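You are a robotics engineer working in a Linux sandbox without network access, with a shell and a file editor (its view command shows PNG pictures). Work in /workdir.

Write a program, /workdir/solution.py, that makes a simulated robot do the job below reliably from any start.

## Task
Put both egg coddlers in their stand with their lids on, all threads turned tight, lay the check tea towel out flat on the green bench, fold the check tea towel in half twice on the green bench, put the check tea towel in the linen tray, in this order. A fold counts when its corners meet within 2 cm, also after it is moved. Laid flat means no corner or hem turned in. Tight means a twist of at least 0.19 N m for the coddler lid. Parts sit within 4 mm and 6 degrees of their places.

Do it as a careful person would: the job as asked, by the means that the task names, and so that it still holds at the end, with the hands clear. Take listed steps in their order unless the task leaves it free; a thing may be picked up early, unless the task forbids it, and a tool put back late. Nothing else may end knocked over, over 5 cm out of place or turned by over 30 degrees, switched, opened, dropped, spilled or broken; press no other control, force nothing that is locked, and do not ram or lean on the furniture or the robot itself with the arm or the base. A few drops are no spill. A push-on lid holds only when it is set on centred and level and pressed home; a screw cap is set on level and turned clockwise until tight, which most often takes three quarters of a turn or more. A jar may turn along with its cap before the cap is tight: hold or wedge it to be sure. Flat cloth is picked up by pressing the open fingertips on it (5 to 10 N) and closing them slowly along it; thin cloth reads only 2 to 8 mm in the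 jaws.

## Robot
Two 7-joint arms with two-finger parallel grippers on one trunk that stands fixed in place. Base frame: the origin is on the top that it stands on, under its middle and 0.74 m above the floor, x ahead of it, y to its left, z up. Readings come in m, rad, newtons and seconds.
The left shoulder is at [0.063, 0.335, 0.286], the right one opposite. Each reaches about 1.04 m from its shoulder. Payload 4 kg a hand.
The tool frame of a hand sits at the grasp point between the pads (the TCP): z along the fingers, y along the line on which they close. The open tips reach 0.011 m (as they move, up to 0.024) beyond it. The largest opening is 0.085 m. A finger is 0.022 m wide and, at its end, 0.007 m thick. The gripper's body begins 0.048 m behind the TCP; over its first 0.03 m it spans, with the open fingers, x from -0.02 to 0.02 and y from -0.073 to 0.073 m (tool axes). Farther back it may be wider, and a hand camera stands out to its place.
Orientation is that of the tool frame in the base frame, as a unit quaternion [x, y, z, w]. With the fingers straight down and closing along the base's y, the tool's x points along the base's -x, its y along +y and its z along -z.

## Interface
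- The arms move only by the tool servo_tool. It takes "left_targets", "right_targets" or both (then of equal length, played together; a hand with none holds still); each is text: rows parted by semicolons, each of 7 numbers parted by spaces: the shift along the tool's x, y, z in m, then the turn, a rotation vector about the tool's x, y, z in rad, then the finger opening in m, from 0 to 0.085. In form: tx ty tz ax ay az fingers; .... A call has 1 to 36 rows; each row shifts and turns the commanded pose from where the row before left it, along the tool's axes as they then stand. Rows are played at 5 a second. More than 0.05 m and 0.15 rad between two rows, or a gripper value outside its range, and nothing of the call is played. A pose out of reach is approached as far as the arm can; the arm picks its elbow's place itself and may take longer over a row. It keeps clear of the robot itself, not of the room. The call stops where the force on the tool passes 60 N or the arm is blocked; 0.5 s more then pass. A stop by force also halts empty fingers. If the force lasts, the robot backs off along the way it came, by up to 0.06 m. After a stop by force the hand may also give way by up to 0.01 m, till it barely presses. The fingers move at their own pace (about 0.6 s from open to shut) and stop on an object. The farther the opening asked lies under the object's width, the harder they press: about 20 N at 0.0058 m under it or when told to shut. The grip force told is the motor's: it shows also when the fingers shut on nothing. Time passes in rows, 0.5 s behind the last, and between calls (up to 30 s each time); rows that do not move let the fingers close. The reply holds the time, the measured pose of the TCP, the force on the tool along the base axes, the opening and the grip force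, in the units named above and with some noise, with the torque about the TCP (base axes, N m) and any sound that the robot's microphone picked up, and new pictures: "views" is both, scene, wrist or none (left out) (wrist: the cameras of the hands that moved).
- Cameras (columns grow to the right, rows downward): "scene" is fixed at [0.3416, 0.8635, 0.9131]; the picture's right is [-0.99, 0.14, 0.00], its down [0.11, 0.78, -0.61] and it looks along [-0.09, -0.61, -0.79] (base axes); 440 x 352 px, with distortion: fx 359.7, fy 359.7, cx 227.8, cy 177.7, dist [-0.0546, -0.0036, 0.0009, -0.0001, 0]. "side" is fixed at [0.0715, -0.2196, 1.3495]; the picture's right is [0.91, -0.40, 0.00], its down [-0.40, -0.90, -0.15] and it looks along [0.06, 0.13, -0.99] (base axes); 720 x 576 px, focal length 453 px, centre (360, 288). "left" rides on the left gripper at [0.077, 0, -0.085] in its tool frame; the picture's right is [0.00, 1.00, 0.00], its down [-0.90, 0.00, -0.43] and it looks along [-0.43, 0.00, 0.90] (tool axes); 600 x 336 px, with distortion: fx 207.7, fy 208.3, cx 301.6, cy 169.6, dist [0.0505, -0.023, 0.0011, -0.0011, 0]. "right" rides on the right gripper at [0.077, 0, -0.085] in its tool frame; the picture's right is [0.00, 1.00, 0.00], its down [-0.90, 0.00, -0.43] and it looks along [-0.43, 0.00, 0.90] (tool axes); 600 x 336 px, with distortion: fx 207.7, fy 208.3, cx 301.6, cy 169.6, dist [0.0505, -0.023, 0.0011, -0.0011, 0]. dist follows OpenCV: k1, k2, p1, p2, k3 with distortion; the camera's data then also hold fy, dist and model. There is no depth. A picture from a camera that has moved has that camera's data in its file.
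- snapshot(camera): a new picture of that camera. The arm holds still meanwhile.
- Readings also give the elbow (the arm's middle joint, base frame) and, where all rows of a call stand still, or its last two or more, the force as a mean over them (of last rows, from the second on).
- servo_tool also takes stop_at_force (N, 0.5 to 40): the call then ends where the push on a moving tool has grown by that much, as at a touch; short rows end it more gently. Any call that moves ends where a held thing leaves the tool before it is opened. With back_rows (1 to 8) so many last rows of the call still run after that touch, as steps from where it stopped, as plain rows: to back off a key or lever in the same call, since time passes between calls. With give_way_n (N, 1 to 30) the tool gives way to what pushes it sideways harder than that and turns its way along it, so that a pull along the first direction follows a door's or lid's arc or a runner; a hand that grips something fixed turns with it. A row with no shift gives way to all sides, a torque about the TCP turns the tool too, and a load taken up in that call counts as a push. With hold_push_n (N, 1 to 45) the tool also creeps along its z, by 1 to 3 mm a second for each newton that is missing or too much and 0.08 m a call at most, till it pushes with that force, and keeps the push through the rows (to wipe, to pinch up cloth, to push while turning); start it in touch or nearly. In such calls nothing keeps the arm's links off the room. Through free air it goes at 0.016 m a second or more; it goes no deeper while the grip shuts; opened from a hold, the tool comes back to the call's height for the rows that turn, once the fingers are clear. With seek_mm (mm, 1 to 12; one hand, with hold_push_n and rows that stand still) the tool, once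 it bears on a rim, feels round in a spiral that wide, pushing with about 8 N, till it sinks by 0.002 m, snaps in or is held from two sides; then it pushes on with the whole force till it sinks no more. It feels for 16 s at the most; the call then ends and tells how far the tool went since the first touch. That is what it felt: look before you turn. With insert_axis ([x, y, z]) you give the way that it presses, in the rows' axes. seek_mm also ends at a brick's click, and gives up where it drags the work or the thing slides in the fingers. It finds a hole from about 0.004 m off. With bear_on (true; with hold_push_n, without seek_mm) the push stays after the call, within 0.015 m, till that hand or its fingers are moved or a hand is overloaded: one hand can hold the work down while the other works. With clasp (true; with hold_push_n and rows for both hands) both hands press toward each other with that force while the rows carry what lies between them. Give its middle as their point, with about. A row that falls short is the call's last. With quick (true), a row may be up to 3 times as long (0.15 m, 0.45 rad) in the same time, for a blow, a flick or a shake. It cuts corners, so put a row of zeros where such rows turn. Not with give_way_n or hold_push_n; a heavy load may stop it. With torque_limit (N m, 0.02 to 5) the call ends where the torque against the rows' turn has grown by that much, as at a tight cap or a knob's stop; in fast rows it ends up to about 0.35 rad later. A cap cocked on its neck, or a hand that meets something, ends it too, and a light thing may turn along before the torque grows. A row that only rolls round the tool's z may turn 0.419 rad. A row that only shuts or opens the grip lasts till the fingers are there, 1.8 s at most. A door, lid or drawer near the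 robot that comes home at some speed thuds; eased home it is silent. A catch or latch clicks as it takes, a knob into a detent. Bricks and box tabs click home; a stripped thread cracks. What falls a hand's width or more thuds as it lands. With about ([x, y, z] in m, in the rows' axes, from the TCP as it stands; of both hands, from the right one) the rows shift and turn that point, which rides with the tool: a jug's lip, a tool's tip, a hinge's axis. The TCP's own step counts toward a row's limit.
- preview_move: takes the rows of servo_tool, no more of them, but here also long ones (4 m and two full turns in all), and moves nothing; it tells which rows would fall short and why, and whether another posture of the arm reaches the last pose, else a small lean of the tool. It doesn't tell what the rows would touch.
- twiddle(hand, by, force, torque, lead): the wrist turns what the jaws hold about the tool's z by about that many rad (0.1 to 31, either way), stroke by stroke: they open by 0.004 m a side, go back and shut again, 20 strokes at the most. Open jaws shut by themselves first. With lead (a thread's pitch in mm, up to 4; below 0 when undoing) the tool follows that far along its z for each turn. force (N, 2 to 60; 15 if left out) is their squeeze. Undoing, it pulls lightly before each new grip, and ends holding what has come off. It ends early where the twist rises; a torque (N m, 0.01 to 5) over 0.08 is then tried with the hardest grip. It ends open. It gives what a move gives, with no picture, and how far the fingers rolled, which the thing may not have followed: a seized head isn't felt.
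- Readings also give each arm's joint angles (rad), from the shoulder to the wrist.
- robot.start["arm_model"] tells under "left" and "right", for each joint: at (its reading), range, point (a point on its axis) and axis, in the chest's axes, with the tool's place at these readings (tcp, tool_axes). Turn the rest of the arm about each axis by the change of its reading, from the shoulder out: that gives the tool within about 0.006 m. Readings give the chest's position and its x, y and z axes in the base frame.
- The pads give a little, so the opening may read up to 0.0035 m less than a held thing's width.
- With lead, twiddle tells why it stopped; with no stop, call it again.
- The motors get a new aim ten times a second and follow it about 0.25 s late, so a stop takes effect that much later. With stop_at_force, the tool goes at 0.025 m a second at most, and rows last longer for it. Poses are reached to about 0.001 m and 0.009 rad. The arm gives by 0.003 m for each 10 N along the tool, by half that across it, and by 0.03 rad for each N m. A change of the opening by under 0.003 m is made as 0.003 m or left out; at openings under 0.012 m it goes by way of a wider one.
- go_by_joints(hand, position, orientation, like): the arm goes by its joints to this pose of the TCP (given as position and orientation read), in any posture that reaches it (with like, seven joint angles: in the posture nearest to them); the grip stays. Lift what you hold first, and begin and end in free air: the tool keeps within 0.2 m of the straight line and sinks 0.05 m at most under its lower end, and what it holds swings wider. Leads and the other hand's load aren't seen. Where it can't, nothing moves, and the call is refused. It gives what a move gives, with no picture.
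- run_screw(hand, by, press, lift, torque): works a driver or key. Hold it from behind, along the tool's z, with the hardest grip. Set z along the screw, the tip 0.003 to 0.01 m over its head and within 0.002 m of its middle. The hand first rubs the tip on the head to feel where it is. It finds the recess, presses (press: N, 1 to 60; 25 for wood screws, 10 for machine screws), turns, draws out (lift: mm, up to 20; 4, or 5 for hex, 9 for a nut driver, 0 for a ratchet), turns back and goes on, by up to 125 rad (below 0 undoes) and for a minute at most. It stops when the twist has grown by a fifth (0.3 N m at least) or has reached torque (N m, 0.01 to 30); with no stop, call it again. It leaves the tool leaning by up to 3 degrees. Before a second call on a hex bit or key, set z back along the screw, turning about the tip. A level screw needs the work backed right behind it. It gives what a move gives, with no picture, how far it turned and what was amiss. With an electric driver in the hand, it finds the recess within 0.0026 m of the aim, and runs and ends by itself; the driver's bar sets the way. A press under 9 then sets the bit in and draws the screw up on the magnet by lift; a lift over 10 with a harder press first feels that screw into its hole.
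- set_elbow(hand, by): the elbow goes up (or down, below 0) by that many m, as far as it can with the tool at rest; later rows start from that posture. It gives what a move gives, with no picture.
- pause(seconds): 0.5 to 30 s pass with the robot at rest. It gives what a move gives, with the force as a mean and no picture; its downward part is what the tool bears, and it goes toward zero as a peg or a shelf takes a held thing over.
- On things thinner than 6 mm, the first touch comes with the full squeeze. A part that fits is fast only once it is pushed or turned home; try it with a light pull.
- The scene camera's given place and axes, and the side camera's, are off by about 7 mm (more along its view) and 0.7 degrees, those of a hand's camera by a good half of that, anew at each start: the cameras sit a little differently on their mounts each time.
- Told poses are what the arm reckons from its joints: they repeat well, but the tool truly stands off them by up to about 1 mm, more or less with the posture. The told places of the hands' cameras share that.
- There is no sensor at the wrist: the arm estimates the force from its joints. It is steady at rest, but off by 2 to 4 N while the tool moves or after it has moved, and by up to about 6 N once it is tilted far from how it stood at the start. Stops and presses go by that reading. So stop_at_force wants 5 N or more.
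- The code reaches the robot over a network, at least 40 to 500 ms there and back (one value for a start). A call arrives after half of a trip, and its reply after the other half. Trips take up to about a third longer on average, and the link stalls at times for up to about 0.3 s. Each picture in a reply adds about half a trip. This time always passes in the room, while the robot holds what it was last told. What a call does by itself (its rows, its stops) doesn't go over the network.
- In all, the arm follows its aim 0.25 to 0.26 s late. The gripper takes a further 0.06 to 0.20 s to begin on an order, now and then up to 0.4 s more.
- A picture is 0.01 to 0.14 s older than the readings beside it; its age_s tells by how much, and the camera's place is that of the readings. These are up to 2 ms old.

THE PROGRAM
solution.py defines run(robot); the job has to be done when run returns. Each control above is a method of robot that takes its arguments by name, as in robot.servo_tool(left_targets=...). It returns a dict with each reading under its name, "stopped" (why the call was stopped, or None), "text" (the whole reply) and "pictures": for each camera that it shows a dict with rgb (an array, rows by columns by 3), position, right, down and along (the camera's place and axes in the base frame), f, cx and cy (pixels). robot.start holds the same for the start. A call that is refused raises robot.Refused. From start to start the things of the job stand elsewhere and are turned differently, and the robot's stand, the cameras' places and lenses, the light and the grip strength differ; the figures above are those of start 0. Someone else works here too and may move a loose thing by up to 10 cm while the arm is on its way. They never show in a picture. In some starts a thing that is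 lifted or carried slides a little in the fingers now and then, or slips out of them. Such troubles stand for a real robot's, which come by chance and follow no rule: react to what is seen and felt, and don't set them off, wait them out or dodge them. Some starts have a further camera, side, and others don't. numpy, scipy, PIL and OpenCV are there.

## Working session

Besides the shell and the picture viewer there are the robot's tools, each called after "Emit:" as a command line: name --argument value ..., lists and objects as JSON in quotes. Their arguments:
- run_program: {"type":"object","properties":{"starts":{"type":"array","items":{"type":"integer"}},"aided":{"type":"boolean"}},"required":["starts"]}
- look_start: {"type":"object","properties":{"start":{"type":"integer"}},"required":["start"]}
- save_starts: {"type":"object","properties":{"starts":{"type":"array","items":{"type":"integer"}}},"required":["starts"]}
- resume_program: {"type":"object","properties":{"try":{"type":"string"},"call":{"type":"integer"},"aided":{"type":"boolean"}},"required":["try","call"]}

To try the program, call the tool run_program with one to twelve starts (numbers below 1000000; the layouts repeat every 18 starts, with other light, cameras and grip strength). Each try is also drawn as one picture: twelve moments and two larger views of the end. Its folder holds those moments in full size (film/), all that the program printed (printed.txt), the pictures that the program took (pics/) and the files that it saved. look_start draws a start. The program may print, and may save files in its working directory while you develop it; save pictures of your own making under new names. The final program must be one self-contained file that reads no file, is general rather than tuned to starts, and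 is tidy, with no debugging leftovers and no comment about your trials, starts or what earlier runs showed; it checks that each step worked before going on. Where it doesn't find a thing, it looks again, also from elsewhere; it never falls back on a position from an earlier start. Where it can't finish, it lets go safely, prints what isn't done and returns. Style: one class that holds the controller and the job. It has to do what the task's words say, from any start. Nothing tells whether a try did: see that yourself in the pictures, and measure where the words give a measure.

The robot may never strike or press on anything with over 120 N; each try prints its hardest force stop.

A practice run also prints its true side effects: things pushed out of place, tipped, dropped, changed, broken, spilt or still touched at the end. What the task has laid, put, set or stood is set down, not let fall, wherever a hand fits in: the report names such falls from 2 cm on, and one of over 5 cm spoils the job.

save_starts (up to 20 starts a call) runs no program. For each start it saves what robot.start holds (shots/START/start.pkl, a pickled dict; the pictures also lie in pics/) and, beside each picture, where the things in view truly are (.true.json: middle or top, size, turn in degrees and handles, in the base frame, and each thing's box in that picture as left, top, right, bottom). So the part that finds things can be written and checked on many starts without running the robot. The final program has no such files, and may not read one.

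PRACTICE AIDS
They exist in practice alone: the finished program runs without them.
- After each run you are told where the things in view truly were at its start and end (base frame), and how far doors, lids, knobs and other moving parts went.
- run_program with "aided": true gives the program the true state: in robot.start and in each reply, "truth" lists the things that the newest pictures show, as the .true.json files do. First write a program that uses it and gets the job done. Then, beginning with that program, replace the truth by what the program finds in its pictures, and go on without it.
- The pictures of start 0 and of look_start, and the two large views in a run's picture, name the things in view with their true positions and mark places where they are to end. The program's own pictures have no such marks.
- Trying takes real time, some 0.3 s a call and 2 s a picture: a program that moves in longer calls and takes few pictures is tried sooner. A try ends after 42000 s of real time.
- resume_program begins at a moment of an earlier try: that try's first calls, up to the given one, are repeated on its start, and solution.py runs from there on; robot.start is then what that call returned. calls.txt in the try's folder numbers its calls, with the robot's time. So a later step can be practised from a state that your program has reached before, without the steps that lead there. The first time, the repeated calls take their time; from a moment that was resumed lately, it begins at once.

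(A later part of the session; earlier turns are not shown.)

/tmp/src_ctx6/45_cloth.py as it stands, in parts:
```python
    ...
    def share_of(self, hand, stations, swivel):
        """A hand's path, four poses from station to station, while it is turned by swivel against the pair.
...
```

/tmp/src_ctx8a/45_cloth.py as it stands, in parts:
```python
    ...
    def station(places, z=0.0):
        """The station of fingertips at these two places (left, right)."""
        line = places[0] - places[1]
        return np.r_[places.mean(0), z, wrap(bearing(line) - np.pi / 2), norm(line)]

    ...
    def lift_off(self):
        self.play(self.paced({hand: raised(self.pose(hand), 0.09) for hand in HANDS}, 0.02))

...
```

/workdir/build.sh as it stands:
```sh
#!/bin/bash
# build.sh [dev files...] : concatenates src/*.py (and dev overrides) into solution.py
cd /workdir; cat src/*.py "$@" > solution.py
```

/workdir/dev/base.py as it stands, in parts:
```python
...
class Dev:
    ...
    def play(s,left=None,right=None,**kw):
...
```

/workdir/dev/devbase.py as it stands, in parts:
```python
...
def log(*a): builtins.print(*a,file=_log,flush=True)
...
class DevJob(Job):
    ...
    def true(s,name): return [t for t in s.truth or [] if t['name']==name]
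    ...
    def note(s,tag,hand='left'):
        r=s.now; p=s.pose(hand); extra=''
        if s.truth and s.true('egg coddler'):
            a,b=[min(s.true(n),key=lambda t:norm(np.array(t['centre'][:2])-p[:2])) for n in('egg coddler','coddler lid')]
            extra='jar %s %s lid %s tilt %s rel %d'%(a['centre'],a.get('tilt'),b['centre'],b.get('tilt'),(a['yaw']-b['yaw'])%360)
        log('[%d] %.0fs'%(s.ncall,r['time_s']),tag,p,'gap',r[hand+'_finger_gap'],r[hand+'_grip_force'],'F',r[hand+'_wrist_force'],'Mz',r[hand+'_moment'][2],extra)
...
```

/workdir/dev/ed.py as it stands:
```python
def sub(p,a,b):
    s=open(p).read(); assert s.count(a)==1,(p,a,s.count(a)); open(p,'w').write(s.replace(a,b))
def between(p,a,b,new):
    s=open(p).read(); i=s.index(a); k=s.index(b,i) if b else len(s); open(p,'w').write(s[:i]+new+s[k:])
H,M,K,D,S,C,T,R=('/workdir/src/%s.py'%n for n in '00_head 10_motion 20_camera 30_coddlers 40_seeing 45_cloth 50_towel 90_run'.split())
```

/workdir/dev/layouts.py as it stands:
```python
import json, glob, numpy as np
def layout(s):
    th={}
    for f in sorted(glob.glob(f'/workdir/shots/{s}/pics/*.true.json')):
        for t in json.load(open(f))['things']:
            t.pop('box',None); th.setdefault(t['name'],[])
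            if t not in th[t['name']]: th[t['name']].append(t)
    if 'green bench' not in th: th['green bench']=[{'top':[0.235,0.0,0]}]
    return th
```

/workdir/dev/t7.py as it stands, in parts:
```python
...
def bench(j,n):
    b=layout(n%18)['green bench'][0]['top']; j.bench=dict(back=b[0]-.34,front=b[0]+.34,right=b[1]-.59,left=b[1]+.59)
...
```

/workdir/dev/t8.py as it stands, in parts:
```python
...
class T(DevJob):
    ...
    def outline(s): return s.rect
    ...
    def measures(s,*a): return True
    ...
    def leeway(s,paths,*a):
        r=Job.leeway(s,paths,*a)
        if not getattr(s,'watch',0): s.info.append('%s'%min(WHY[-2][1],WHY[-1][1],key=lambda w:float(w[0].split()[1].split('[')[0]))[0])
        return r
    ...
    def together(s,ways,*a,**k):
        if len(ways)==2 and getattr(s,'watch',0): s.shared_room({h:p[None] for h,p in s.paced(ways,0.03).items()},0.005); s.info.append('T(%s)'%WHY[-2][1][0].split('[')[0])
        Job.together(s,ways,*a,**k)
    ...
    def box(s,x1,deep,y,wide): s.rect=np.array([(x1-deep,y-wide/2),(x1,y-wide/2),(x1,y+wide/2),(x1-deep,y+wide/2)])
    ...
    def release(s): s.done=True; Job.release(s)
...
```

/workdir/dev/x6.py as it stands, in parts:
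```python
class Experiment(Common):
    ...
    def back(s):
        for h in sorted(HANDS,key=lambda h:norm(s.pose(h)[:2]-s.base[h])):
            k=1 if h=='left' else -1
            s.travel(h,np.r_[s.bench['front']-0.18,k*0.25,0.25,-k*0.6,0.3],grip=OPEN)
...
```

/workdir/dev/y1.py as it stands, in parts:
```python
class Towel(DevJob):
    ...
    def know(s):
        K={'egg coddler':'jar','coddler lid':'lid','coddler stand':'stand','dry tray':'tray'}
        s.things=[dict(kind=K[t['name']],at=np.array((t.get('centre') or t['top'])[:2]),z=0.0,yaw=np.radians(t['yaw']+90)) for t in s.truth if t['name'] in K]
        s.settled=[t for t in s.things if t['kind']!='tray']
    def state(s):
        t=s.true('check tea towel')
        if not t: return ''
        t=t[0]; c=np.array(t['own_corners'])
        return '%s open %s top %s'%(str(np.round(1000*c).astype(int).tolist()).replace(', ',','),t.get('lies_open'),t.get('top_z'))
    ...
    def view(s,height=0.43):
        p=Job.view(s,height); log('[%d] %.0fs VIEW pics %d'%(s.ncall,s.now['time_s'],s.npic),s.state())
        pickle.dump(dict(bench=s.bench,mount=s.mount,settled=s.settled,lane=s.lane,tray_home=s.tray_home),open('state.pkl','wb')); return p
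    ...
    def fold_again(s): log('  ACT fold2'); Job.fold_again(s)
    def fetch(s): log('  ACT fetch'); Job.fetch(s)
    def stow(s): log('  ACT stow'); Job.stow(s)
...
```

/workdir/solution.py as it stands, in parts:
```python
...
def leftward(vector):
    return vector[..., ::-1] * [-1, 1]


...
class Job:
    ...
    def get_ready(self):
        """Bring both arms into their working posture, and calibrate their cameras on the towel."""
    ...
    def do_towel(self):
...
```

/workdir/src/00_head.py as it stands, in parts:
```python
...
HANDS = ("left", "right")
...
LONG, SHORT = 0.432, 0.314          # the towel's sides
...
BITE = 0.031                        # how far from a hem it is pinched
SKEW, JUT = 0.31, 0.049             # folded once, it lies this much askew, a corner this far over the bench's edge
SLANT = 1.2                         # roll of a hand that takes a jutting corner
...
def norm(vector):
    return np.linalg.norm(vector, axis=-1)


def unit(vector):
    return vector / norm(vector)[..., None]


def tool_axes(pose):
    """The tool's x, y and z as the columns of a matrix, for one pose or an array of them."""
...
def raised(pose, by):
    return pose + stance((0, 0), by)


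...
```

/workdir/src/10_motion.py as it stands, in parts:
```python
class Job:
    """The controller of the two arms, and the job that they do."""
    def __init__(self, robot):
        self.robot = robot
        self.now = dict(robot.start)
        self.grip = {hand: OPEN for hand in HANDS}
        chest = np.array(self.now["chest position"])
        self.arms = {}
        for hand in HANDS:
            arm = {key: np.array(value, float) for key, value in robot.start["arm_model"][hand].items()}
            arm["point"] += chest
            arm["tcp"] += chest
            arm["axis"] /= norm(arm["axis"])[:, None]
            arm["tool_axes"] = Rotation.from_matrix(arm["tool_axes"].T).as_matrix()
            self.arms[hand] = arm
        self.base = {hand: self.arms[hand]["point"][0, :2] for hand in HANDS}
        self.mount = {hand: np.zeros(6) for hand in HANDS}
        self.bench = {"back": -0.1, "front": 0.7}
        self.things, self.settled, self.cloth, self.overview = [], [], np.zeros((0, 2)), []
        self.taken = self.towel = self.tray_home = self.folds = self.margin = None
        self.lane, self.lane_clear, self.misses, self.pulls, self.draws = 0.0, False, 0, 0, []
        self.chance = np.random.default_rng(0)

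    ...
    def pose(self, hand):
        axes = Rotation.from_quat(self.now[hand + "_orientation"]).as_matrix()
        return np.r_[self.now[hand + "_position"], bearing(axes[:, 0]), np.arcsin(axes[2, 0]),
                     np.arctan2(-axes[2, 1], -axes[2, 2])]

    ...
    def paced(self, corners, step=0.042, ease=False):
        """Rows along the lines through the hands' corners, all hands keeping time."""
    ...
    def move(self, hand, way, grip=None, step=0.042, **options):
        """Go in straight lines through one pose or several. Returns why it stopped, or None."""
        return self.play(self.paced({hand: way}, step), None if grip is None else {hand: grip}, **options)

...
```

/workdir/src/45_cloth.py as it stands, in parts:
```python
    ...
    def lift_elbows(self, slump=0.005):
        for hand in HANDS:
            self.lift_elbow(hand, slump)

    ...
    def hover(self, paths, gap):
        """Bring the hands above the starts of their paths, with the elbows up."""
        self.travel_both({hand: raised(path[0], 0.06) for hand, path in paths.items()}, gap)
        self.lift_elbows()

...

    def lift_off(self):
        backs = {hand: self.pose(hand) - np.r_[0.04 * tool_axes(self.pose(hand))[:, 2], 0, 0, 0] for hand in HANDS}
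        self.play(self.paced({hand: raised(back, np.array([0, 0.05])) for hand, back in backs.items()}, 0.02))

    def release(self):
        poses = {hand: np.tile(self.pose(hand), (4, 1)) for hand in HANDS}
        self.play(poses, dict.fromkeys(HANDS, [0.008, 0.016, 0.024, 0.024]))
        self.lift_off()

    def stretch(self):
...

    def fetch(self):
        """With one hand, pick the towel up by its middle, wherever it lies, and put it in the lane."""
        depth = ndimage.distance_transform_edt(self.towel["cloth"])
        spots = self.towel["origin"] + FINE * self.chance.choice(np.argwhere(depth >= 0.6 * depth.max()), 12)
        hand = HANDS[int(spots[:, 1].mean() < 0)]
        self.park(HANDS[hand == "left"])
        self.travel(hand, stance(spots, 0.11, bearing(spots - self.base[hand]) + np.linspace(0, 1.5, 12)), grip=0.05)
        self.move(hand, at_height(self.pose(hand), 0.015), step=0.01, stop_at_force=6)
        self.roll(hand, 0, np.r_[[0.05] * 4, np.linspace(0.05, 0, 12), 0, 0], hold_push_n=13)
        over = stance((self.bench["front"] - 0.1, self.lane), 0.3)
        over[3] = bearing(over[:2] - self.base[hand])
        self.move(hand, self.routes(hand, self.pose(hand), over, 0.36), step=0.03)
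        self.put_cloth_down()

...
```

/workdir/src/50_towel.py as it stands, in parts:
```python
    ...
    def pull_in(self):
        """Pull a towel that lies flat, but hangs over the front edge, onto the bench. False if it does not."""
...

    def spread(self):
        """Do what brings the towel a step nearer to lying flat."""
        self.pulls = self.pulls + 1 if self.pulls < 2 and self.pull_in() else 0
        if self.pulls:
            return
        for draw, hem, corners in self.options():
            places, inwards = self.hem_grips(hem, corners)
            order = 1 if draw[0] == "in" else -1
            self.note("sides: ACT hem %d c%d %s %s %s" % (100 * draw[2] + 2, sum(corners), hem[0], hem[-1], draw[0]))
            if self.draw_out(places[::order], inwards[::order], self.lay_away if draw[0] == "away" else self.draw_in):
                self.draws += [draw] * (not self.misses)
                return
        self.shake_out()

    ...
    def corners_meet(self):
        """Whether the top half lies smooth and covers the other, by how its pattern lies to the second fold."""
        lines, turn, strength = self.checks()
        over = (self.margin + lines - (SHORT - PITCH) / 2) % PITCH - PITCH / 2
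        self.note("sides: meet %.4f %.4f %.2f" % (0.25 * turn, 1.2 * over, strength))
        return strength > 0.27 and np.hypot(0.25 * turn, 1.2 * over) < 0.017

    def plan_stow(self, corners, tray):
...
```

View /workdir/view/a.png

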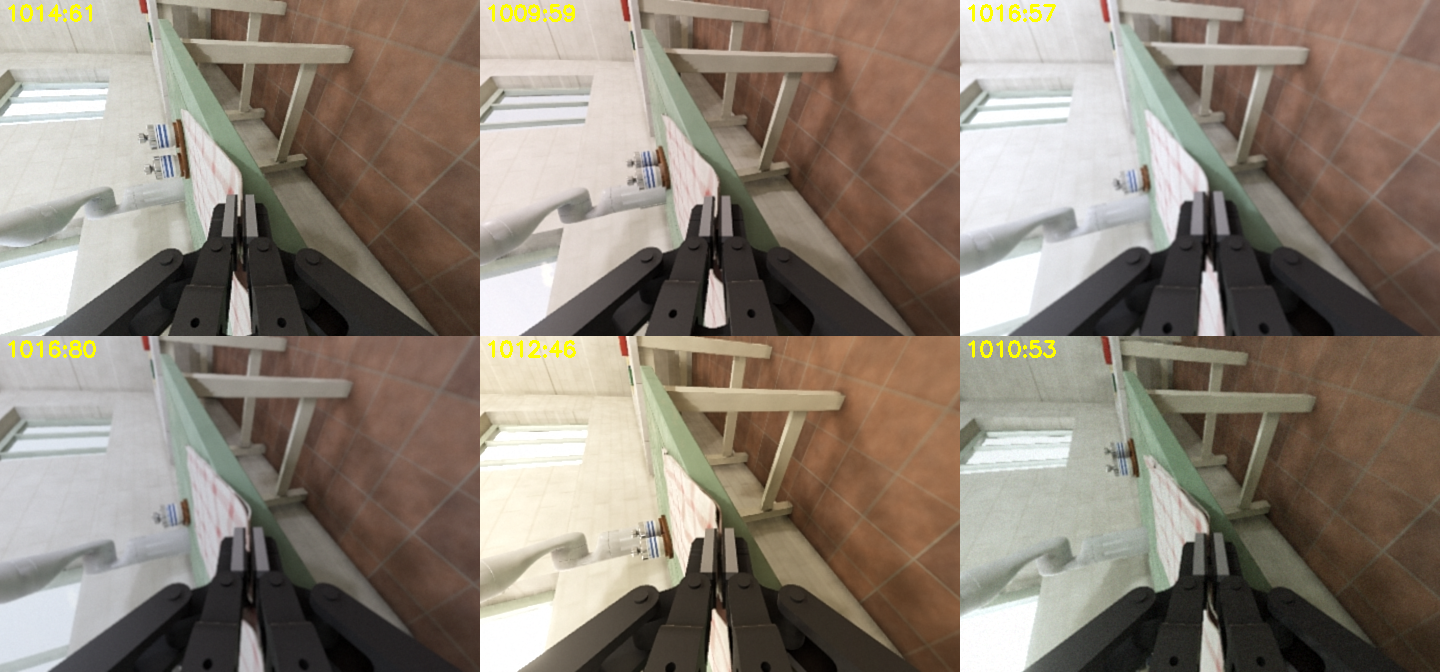

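```bash
cd /workdir && cat dev/y2.py dev/t8.py | cut -c1-220; cat dev/fake.py | cut -c1-200
```

```text
class Experiment(Towel):
    LIMIT=9
    def main(s):
        s.know(); s.get_ready(); s.do_towel(); s.return_tray()
"""offline feasibility of the towel stage with ideal states"""
exec(open('/workdir/dev/fake.py').read())
KIND={'egg coddler':'jar','coddler lid':'lid','coddler stand':'stand','dry tray':'tray'}
class T(DevJob):
    expect=0.004
    def note(s,tag,*a):
        if tag.startswith('sides: plans'): s.info.append(tag[13:].replace('0.0','').replace('[','(').replace(']',')'))
        if tag.startswith('room'): 
            R=list(map(float,tag[6:tag.index(']')].split())); k=np.argmax(R); w=min([(float(x[1][k].split()[1].split('[')[0]),x[0][0]+':'+x[1][k].split()[0]) for x in WHY[-4:]])
            s.info.append('%.0f'%(1000*R[k])+('('+w[1]+')')*(R[k]<0.004)); s.why=WHY[-4:]
    def look(s,*a): return dict(seen=np.zeros((9,9),np.float32))
    def hide(s,*a): pass
    def map_towel(s,*a): pass
    def search(s,*a): return [dict(s.tray,score=1)]
    def plan_slide(s,tray,at,turn):
        r=Job.plan_slide(s,tray,at,turn)
        if r: s.tray=dict(tray,at=at,yaw=tray['yaw']+turn); s.info.append('tray(%.2f,%.2f t%.2f)'%(*at,r[1][0,4]))
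        return r
    def fly_both(s,*a):
        r=Job.fly_both(s,*a)
        if not r:
            s.info.append('X')
            if V: builtins.print(s.info[-4:],[(h,w[:3]) for h,w in WHY[-2:]])
        return r
    def unwind(s,h,p): s.info.append('U'); Job.unwind(s,h,p)
    def outline(s): return s.rect
    def checks(s): return 0,0,1
    def measures(s,*a): return True
    def extent(s,p,d,most=0): return np.full(p.shape[:-1],0.018)
    def plan_pair(s,*a,**k):
        r=Job.plan_pair(s,*a,**k)
        if r: s.info[-1]+='/%.2f,%.2f'%(max(abs(p[0,4]) for p in r.values()),max(norm(p[:,4:]).max() for p in r.values()))
        elif V: builtins.print(s.info[-2:],s.why)
        return r
    def leeway(s,paths,*a):
        r=Job.leeway(s,paths,*a)
        if not getattr(s,'watch',0): s.info.append('%s'%min(WHY[-2][1],WHY[-1][1],key=lambda w:float(w[0].split()[1].split('[')[0]))[0])
        return r
    def nip(s,h,p):
        path,g=s.nipping(p,.024); path=s.paced({h:path[:7]},0.012)[h]; s.slack(h,path[None],NIP); c,m=s.follow(h,path[None]); s.info.append('N(%s q4 %.2f)'%(WHY[-1][1][0].split('[')[0],c[0,:,3].min())); Job.nip(s,h,p)
    def together(s,ways,*a,**k):
        if len(ways)==2 and getattr(s,'watch',0): s.shared_room({h:p[None] for h,p in s.paced(ways,0.03).items()},0.005); s.info.append('T(%s)'%WHY[-2][1][0].split('[')[0])
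        Job.together(s,ways,*a,**k)
    def fold_again(s): s.watch=1; Job.fold_again(s); s.watch=0
    def lay(s,st): s.last={0:st}; Job.lay(s,st)
    def box(s,x1,deep,y,wide): s.rect=np.array([(x1-deep,y-wide/2),(x1,y-wide/2),(x1,y+wide/2),(x1-deep,y+wide/2)])
    def main(s):
        b=s.true('green bench')[0]['top']; s.bench=dict(back=b[0]-.34,front=b[0]+.34,right=b[1]-.59,left=b[1]+.59); F=s.bench['front']
        th={KIND[t['name']]:dict(kind=KIND[t['name']],at=np.array((t.get('centre') or t['top'])[:2]),z=0.0,yaw=np.radians(t['yaw']+90)) for t in s.truth if t['name'] in KIND}
        s.tray=th['tray']; s.things=[th['stand']]
        s.settled=[th['stand']]+[dict(kind='coddler',at=w,z=WELL_FLOOR,yaw=0) for w in s.wells()]; s.things=s.settled+[s.tray]
        for h in HANDS[::-1]: Job.unwind(s,h,s.rest(h))
        s.clear_lane(); s.info.append('lane %.3f'%s.lane)
        P=grid(0,F,-.7,.7,FINE); c=np.array(s.true('check tea towel')[0]['centre'][:2]); s.towel=dict(origin=P[0,0],cloth=np.float32(norm(P-c)<0.11))
        def hem(tag,a,b):
            s.info.append('| '+tag); s.hems=lambda:[(np.linspace(a,b,int(norm(np.subtract(a,b))/.004)),(True,True))]; s.pulls=2; s.draws=[('away',0,0)]*2*(tag=='short'); s.shake_out=lambda:s.info.append('NO'); s.spread()
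        L=s.lane
        if not Q:
            s.info.append('| shake'); s.shake_out(); s.view()
            hem('near',(F-.335,L+.2),(F-.335,L-.2))
            st=s.draw_in(.27); M=st[-1,1]; x0=st[-1,0]-.03; s.info.append('M %.2f x0 %.2f'%(M,x0)); x1=min(F-.01,x0+.42)
            hem('rside',(x0,M-.156),(x1,M-.156))
            hem('lside',(x1,M+.156),(x0,M+.156))
            hem('short',(F-.025,L+.21),(F-.32,L+.21))
            hem('far',(F-.02,L-.2),(F-.02,L+.2))
            s.box(F,.24,L,LONG); s.info.append('| pull %s'%s.pull_in()); s.view()
        s.box(F-.02,SHORT,L,LONG); s.info.append('| f1'); s.fold_once(); st=s.last[0][-1]; s.view(.28)
        a=heading(st[3]); i=leftward(a); m=st[:2]+.195*a; m[0]=F+JUT-.157*a[1]
        s.rect=np.array([m-.216*a-.157*i,m-.157*i,m+.157*i,m-.216*a+.157*i]); s.info.append('| f2 y%.2f'%m[1]); s.fold_again(); s.view(.28)
        s.rect[:2]+=.157*i; s.cloth=s.rect; s.info.append('| edge')
        def moved(a,b,*r):
            ok=Job.drag(s,a,b,*r); s.box(F+.033,.216,b[:,1].mean(),.157); s.cloth=s.rect; s.info.append('y%.2f'%b[:,1].mean()); return ok
        s.drag=moved; s.lane_clear=True
        for _ in range(3):
            s.done=False; s.stow(); s.view(.28)
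            if s.done: break
        else: s.info.append('NO STOW')
        s.return_tray()
    def release(s): s.done=True; Job.release(s)
V='-v' in sys.argv; Q='-q' in sys.argv; args=[a for a in sys.argv[1:] if a[0]!='-']
for n in (map(int,args) if args else range(18)):
    r=Fake(n); j=r.job=T(r); j.info=[]; t0=time.time()
    try: j.main(); res='ok'
    except (RuntimeError,AssertionError) as e:
        res=str(e)
        if V: builtins.print(WHY[-2:])
    builtins.print(n,res,'sim %.0f cpu %.0f'%(r.t,time.time()-t0),' '.join(j.info).replace('/0.00,0.00',''),flush=True)
"""Kinematic stand-in for the robot, to test planning offline."""
import sys,pickle,json,os,time
sys.path.insert(0,'/workdir/dev')
from layouts import layout
os.makedirs('/tmp/fake',exist_ok=True); os.chdir('/tmp/fake')
exec(open('/workdir/solution.py').read())
class Fake:
    class Refused(Exception): pass
    def __init__(s,n):
        s.start=pickle.load(open(f'/workdir/shots/{n}/start.pkl','rb'))
        s.start['truth']=[dict(t,name=k) for k,v in layout(n).items() for t in v]
        s.job=None; s.t=0
    def state(s,h,q,gap):
        P,A,tcp,R=s.job.chain(h,q[None])
        return {h+'_position':tcp[0].tolist(),h+'_orientation':Rotation.from_matrix(R[0]).as_quat().tolist(),h+'_joint angles':q.tolist(),h+'_finger_gap':gap,'stopped':None,'time_s':s.t,h+'_wrist_forc
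    def servo_tool(s,**kw):
        out={}
        for h in HANDS:
            if h+'_targets' not in kw: continue
            rows=np.array([r.split() for r in kw[h+'_targets'].split(';')],float); assert len(rows)<=36
            p=np.array(s.job.now[h+'_position']); R=Rotation.from_quat(s.job.now[h+'_orientation']); path=[]
            for r in rows:
                assert norm(r[:3])<=0.05 and (norm(r[3:6])<=0.15 or (norm(r[:5])<1e-6 and abs(r[5])<0.419)),r
                p=p+R.apply(r[:3]); R=R*Rotation.from_rotvec(r[3:6]); a=R.as_matrix()
                path.append(np.r_[p,bearing(a[:,0]),np.arcsin(a[2,0]),np.arctan2(-a[2,1],-a[2,2])])
            q=s.job.follow(h,np.array(path)[None])[0][0,-1]
            g=rows[-1,6] or getattr(s.job,'expect',0.002)
            out.update(s.state(h,q,g))
        s.t+=len(rows)*0.2+0.8; out['time_s']=s.t
        return out
    def go_by_joints(s,hand,position,orientation,like):
        a=Rotation.from_quat(orientation).as_matrix(); yaw=np.arctan2(a[0,1],-a[1,1])
        p=np.r_[position,bearing(a[:,0]),np.arcsin(a[2,0]),np.arctan2(-a[2,1],-a[2,2])]; s.t+=9
        return s.state(hand,s.job.follow(hand,np.tile(p,(1,8,1)),np.array(like))[0][0,-1],s.job.gap(hand))
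    def set_elbow(s,hand,by):
        q=np.array(s.job.now[hand+'_joint angles']); p=s.job.pose(hand); s.t+=3
        for _ in range(30):
            c=np.tile(q,(3,1)); c[:,2]+=[-0.1,0,0.1]; c=s.job.follow(hand,np.tile(p,(3,1,1)),c)[0][:,-1]
            q=c[np.argmax(s.job.chain(hand,c)[0][:,3,2])]
        return s.state(hand,q,s.job.gap(hand))
    def snapshot(s,camera): s.t+=0.5; return {'pictures':{camera:{}}}
import inspect,re,textwrap
_src=open('/workdir/solution.py').read(); _a=_src.index('    def slack('); _b=_src.index('    def routes(')
NAMES=['joint','elbow','miss','fixed','own','wall','bench','things','other']; WHY=[]
def _why(hand,rooms,course):
    names=NAMES if len(rooms)==9 else NAMES[:7]+NAMES[8:]
    out=[]
    for i in range(rooms.shape[1]):
        k,t=np.unravel_index(np.argmin(rooms[:,i]),rooms[:,i].shape); out.append('%s@%d/%d %.3f'%(names[k],t,rooms.shape[2],rooms[k,i,t])+(str(course[i,t].round(1)) if k==0 else ''))
    WHY.append((hand,out))
exec(textwrap.dedent(_src[_a:_b]).replace('    return np.min(rooms, axis=(0, 2))','    _why(hand,rooms,course); return np.min(rooms, axis=(0, 2))')); Job.slack=slack
```

```bash
cd /workdir && cp -r src src_040 && cat > /tmp/e.py <<'EOF'
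exec(open('/workdir/dev/ed.py').read())
between(C,'    def lift_off(self):','    def release(self):','''    def lift_off(self):
        """Draw the fingers back and up, one hand after the other if the arms lie too close for both at once."""
        backs = {hand: self.pose(hand) - np.r_[0.04 * tool_axes(self.pose(hand))[:, 2], 0, 0, 0] for hand in HANDS}
        self.play(self.paced({hand: raised(back, np.array([0, 0.05])) for hand, back in backs.items()}, 0.02))
        if any(self.pose(hand)[2] < back[2] + 0.045 for hand, back in backs.items()):
            for hand, by in (("right", 0.14), ("left", 0.06), ("right", 0.14)):
                self.move(hand, raised(backs[hand], by))

''')
sub(C,'''    def fetch(self):''','''    def brush(self, strokes):
        """Sweep closed fingertips, just above flat cloth, over pairs of places on its rim, in their outward ways."""
        plans = {0.0: [], -np.pi / 2: [], np.pi / 2: []}
        for swivel, plan in plans.items():
            for places, ways in strokes:
                for beyond in (0.04, 0.02):
                    stations = np.array([self.station(places + out * ways, z) for out, z in (
                        (-0.1, 0.035), (-0.08, BRUSH), (beyond, BRUSH), (beyond, 0.035))])
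                    paths = {hand: self.share_of(hand, stations, side * swivel) for hand, side in zip(HANDS, (1, -1))}
                    if stations[:, 4].min() > 0.1 and self.leeway(paths, 0) > 0:
                        plan.append(paths)
                        break
            if len(plan) == len(strokes):
                break
        self.note("sides: brush %d %s" % (len(strokes), [len(plan) for plan in plans.values()]))
        if plan := max(plans.values(), key=len):
            self.hover(plan[0], 0)
            for paths in plan:
                self.lift_elbows(0.03)
                self.together(paths, 0.025)
                self.note("brushed")

    def fetch(self):''')
sub(H,'''SKEW, JUT =''','''BRUSH = 0.0035                      # height of fingertips that pass over flat cloth, but catch a turned hem
SKEW, JUT =''')
sub(H,'''        self.lane, self.lane_clear, self.misses, self.pulls, self.draws = 0.0, False, 0, 0, []
''','''        self.lane, self.lane_clear, self.smoothed = 0.0, False, False
        self.misses, self.pulls, self.draws = 0, 0, []
''')
sub(T,'''    def spread(self):
        """Do what brings the towel a step nearer to lying flat."""
        self.pulls = self.pulls + 1 if self.pulls < 2 and self.pull_in() else 0
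        if self.pulls:
            return
''','''    def smooth(self):
        """Brush out the corners of a towel that lies nearly flat, and any hems that may be turned. False if it isn't."""
        corners = self.outline()
        near, far = corners[[3, 0]], corners[[2, 1]]
        wide, deep = (LONG, SHORT) if norm(near[0] - near[1]) > (LONG + SHORT) / 2 - 0.02 else (SHORT, LONG)
        if not self.measures(wide, deep, 0.06, 0.13 * (deep == LONG)):
            return False
        onward, outward = unit(far - near), unit(near - near[::-1])
        strokes = [(near, unit(outward - onward)), (far, unit(outward + onward))]
        if norm(far - near).min() < deep - 0.008:
            strokes = [(near - 0.27 * wide * outward, -onward), *strokes, (far - 0.27 * wide * outward, onward)]
        if min(norm(near[0] - near[1]), norm(far[0] - far[1])) < wide - 0.008:
            strokes += [(near + share * (far - near), outward) for share in (0.7, 0.3)]
        self.brush([stroke for stroke in strokes if stroke[0][:, 0].max() < self.bench["front"] - 0.004])
        return True

    def spread(self):
        """Do what brings the towel a step nearer to lying flat."""
        self.pulls = self.pulls + 1 if self.pulls < 2 and self.pull_in() else 0
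        self.smoothed = not self.pulls and not self.smoothed and self.smooth()
        if self.pulls or self.smoothed:
            return
''')
sub(T,'''        return strength > 0.27 and np.hypot(0.25 * turn, 1.2 * over) < 0.017
''','''        width = norm(self.outline()[:2] - self.outline()[:1:-1]).mean()
        return strength > 0.27 and np.hypot(0.25 * turn, 1.2 * over) < 0.017 and width < SHORT / 2 + 0.011
''')
sub('/workdir/dev/y1.py','''    def fetch(s):''','''    def brush(s,*a): log('  ACT brush'); Job.brush(s,*a)
    def fetch(s):''')
sub('/workdir/dev/t8.py','''            s.box(F,.24,L,LONG); s.info''','''            for tag,box in (('ly',(F-.02,SHORT-.03,L,LONG-.03)),('flat',(F-.02,SHORT,L,LONG)),('lx',(x1,x1-x0-.0,M,SHORT))):
                s.box(*box); s.info.append('| '+tag); s.watch=1; Job.smooth(s); s.watch=0; s.view()
            s.box(F,.24,L,LONG); s.info''')
sub('/workdir/dev/t8.py','''    def measures(s,*a): return True''','''    def measures(s,*a): return True
    def smooth(s): return False''')
sub('/workdir/dev/t8.py','''        if tag.startswith('room'): ''','''        if tag.startswith('sides: brush'): s.info.append(tag[13:])
        if tag.startswith('room'): ''')
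EOF
python3 /tmp/e.py; ./build.sh dev/devbase.py; timeout 550 python3 dev/t8.py 0 1 3 5 6 13 14 17 2>&1 | sed 's/| shake.*| ly/| ly/; s/| pull.*//; s/T(\([a-z]*\)@[0-9/]* 0\.0\([0-9]*\))/\1\2/g' | cut -c1-330
```

```text
0 ok sim 417 cpu 8 lane 0.000 | shake 10/0.05,0.05 | near 6/0.05,0.05 in M 0.00 x0 0.23 | rside 13 in | lside 13 in | short 14 in | far 24/0.00,0.11 away joint@7/9 0.009[ 0.6  0.5  0.   2.5 -0.   0.1 -0.5] 
1 ok sim 451 cpu 8 tray(0.38,-0.49 t0.00) lane -0.105 | shake 9 | near 7/0.55,0.55 U in M -0.05 x0 0.15 | rside 8 in | lside 8 in | short 7 in | far 24/0.00,0.38 away joint@3/9 0.007[ 0.2  0.5  0.   2.5  0.   0.2 -0.2] 
3 ok sim 464 cpu 9 tray(0.38,-0.50 t0.00) lane -0.120 | shake 7/0.05,0.05 | near 7/0.60,0.60 in M -0.06 x0 0.15 | rside 9 X U U in | lside 9 in | short 7 in | far 24/0.00,0.40 away joint@0/9 0.007[ 0.1  0.5 -0.   2.5  0.   0.1 -0.1] 
5 ok sim 399 cpu 7 tray(0.42,-0.53 t0.00) lane -0.175 | shake 9/0.00,0.07 | near 8/0.35,0.35 in M -0.13 x0 0.15 | rside -104(l:miss@6/9) -28(l:other@4/9) -21(l:other@0/9) NO | lside 24/0.05,0.22 away | short 6 in | far 24/0.00,0.22 away joint@4/9 0.008[-0.1  0.5 -0.   2.5  0.   0.1  0.1] 
6 ok sim 441 cpu 7 tray(0.42,-0.52 t0.00) lane -0.140 | shake 9 | near 7/0.45,0.45 in M -0.08 x0 0.15 | rside 7/0.40,0.55 away | lside 24/0.05,0.25 away | short 9 U in | far 24/0.00,0.25 away joint@4/9 0.007[ 0.   0.5 -0.   2.5  0.   0.1 -0. ] 
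13 ok sim 450 cpu 8 tray(0.42,-0.50 t0.00) lane -0.120 | shake 7/0.05,0.05 | near 5/0.40,0.40 in M -0.06 x0 0.15 | rside 7/0.35,0.50 away | lside -1(r:miss@5/9) 9/0.00,0.05 in | short 7 U in | far 24/0.00,0.25 away joint@4/9 0.007[ 0.1  0.5 -0.   2.5  0.   0.1 -0.1] 
14 ok sim 454 cpu 8 tray(0.33,-0.32 t0.00) lane 0.035 | shake 7/0.35,0.35 U | near 6/0.40,0.40 in M 0.04 x0 0.15 | rside 8 in | lside 8 in | short -2(l:other@4/9) 6/0.40,0.40 flipped U | far 24/0.00,0.32 away joint@8/9 0.007[ 0.6  0.6 -0.1  2.5 -0.1  0.4 -0.6] 
17 ok sim 439 cpu 9 tray(0.38,-0.56 t0.00) lane -0.210 | shake -3(r:joint@0/9) -3(r:joint@0/9) -5(l:other@28/29) 0(r:joint@0/9)/0.05,0.11 U | near 7/0.40,0.40 in M -0.16 x0 0.15 | rside -44(l:other@4/9) -48(l:other@0/9) NO | lside 9/0.05,0.20 U in | short 6/0.00,0.05 U U in | far 24/0.00,0.34 away joint@5/9 0.008[-0.4  0.5 -0.  Traceback (most recent call last):
  File "/tmp/e.py", line 36, in <module>
    sub(H,'''        self.lane, self.lane_clear, self.misses, self.pulls, self.draws = 0.0, False, 0, 0, []
    ~~~^^^^^^^^^^^^^^^^^^^^^^^^^^^^^^^^^^^^^^^^^^^^^^^^^^^^^^^^^^^^^^^^^^^^^^^^^^^^^^^^^^^^^^^^^^^^^^^^^^^^
    ''','''        self.lane, self.lane_clear, self.smoothed = 0.0, False, False
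    ^^^^^^^^^^^^^^^^^^^^^^^^^^^^^^^^^^^^^^^^^^^^^^^^^^^^^^^^^^^^^^^^^^^^^^^^^^^^
            self.misses, self.pulls, self.draws = 0, 0, []
            ^^^^^^^^^^^^^^^^^^^^^^^^^^^^^^^^^^^^^^^^^^^^^^
    ''')
    ^^^^
  File "<string>", line 2, in sub
AssertionError: ('/workdir/src/00_head.py', '        self.lane, self.lane_clear, self.misses, self.pulls, self.draws = 0.0, False, 0, 0, []\n', 0)
```

```bash
cd /workdir && cp src_040/*.py src/ && grep -c "self.lane, self.lane_clear, self.misses" src/*.py | grep -v :0; sed -i "s/^sub(H,'''        self.lane, self.lane_clear/sub(M,'''        self.lane, self.lane_clear/" /tmp/e.py && python3 /tmp/e.py; ./build.sh dev/devbase.py; timeout 550 python3 dev/t8.py 0 1 3 5 6 13 14 17 2>&1 | sed 's/| shake.*| ly/| ly/; s/| pull.*//; s/T(\([a-z]*\)@[0-9/]* 0\.0\([0-9]*\))/\1\2/g' | cut -c1-330
```

```text
src/10_motion.py:1
0 ok sim 486 cpu 13 lane 0.000 | ly 6 [6, 0, 0] joint23 joint08 joint20 bench27 bench27 bench27 | flat 2 [2, 0, 0] joint09 joint20 | lx 4 [3, 0, 3] joint14 other21 other20 joint@7/9 0.009[ 0.6  0.5  0.   2.5 -0.   0.1 -0.5] 
1 ok sim 551 cpu 10 tray(0.38,-0.49 t0.00) lane -0.105 | ly 6 [5, 2, 6] bench27 joint08 joint19 bench27 bench27 things14 | flat 2 [2, 0, 0] joint09 joint20 | lx 4 [4, 0, 0] other17 joint07 joint16 other20 joint@3/9 0.007[ 0.2  0.5  0.   2.5  0.   0.2 -0.2] 
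3 ok sim 554 cpu 10 tray(0.38,-0.50 t0.00) lane -0.120 | ly 6 [6, 0, 0] bench27 things01 joint20 bench27 bench27 bench27 | flat 2 [2, 0, 0] joint08 things19 | lx 4 [4, 0, 0] other11 joint09 joint19 other20 joint@0/9 0.007[ 0.1  0.5 -0.   2.5  0.   0.1 -0.1] 
5 ok sim 484 cpu 10 tray(0.42,-0.53 t0.00) lane -0.175 | ly 6 [6, 0, 0] bench27 things17 bench27 bench27 bench27 bench27 | flat 2 [1, 1, 1] U bench27 | lx 4 [3, 0, 4] fixed13 things15 bench27 bench28 joint@4/9 0.008[-0.1  0.5 -0.   2.5  0.   0.1  0.1] 
6 ok sim 552 cpu 11 tray(0.42,-0.52 t0.00) lane -0.140 | ly 6 [5, 2, 6] bench27 joint24 bench27 bench27 things19 things15 X U U | flat 2 [2, 0, 0] joint13 joint25 | lx 4 [4, 0, 0] other13 joint10 joint18 other20 joint@4/9 0.007[ 0.   0.5 -0.   2.5  0.   0.1 -0. ] 
13 ok sim 539 cpu 11 tray(0.42,-0.50 t0.00) lane -0.120 | ly 6 [5, 2, 6] bench27 things15 bench27 bench27 bench27 things15 | flat 2 [2, 0, 0] joint08 joint20 | lx 4 [4, 0, 0] other11 joint09 joint18 other20 joint@4/9 0.007[ 0.1  0.5 -0.   2.5  0.   0.1 -0.1] 
14 ok sim 539 cpu 11 tray(0.33,-0.32 t0.00) lane 0.035 | ly 6 [6, 0, 0] joint08 joint07 joint15 bench27 bench27 joint09 | flat 2 [2, 0, 0] own05 joint13 | lx 4 [4, 0, 0] joint09 joint09 joint16 other20 joint@8/9 0.007[ 0.6  0.6 -0.1  2.5 -0.1  0.4 -0.6] 
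17 ok sim 527 cpu 11 tray(0.38,-0.56 t0.00) lane -0.210 | ly 6 [6, 0, 0] bench27 things11 bench27 bench27 bench27 bench27 | flat 2 [1, 1, 1] U bench27 | lx 4 [3, 0, 4] fixed08 things04 bench27 bench28 joint@5/9 0.008[-0.4  0.5 -0.   2.5  0.   0.3  0.3] 
```

```bash
cd /workdir && cat > dev/y4.py <<'EOF'
class Experiment(Towel):
    force=None; skip=False; tests=0
    def towel_step(s):
        if s.now['time_s']>720: return False
        return Job.towel_step(s)
    def fold_once(s):
        kind=('F-trap','F','IN')[(s.tests+s.seed)%3]; s.tests+=1; log('  FLAT; TEST',kind)
        s.folds=None; s.force='in' if kind=='IN' else 'flipped'; s.smoothed=True; s.pulls=2
        s.spread(); s.force=None; s.skip=kind=='F-trap'
    def options(s):
        o=Job.options(s)
        return [x for x in o if x[0][0]==s.force and x[0][2]<.33] if s.force else o
    def smooth(s):
        if s.skip: s.skip=False; return False
        return Job.smooth(s)
    def draw_out(s,places,closings,way):
        line=places[0]-places[1]; mid=places.mean(0); inward=np.mean(closings,0)
        s.rev=way==s.draw_in and leftward(unit(line))@inward<-0.5 and s.kind=='in'
        return Job.draw_out(s,places,closings,way)
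    kind=None; rev=False
    def shake_out(s): s.kind=None; Towel.shake_out(s)
    def note(s,tag,hand='left'):
        if 'ACT hem' in tag: s.kind=tag.split()[-1]
        Towel.note(s,tag,hand)
    def lay(s,st):
        if s.kind=='in':
            log('   reverse'); e=st[-1]; mk=lambda dx,z:np.r_[e[0]+dx,e[1],z,e[3:]]
            st=np.vstack([st[:-3],mk(.03,.05),mk(0,.05),mk(0,.035),mk(.012,.018),mk(.045,.005),mk(.046,.004),mk(.005,.004)])
        Towel.lay(s,st)
    def main(s):
        s.seed=int(1000*s.true('dry tray')[0]['top'][0])
        s.know(); s.get_ready(); s.do_towel(); log('END',s.now['time_s'],s.state())
EOF
./build.sh dev/devbase.py dev/y1.py dev/y4.py; python3 -m py_compile solution.py
```

```text
(no output)
```

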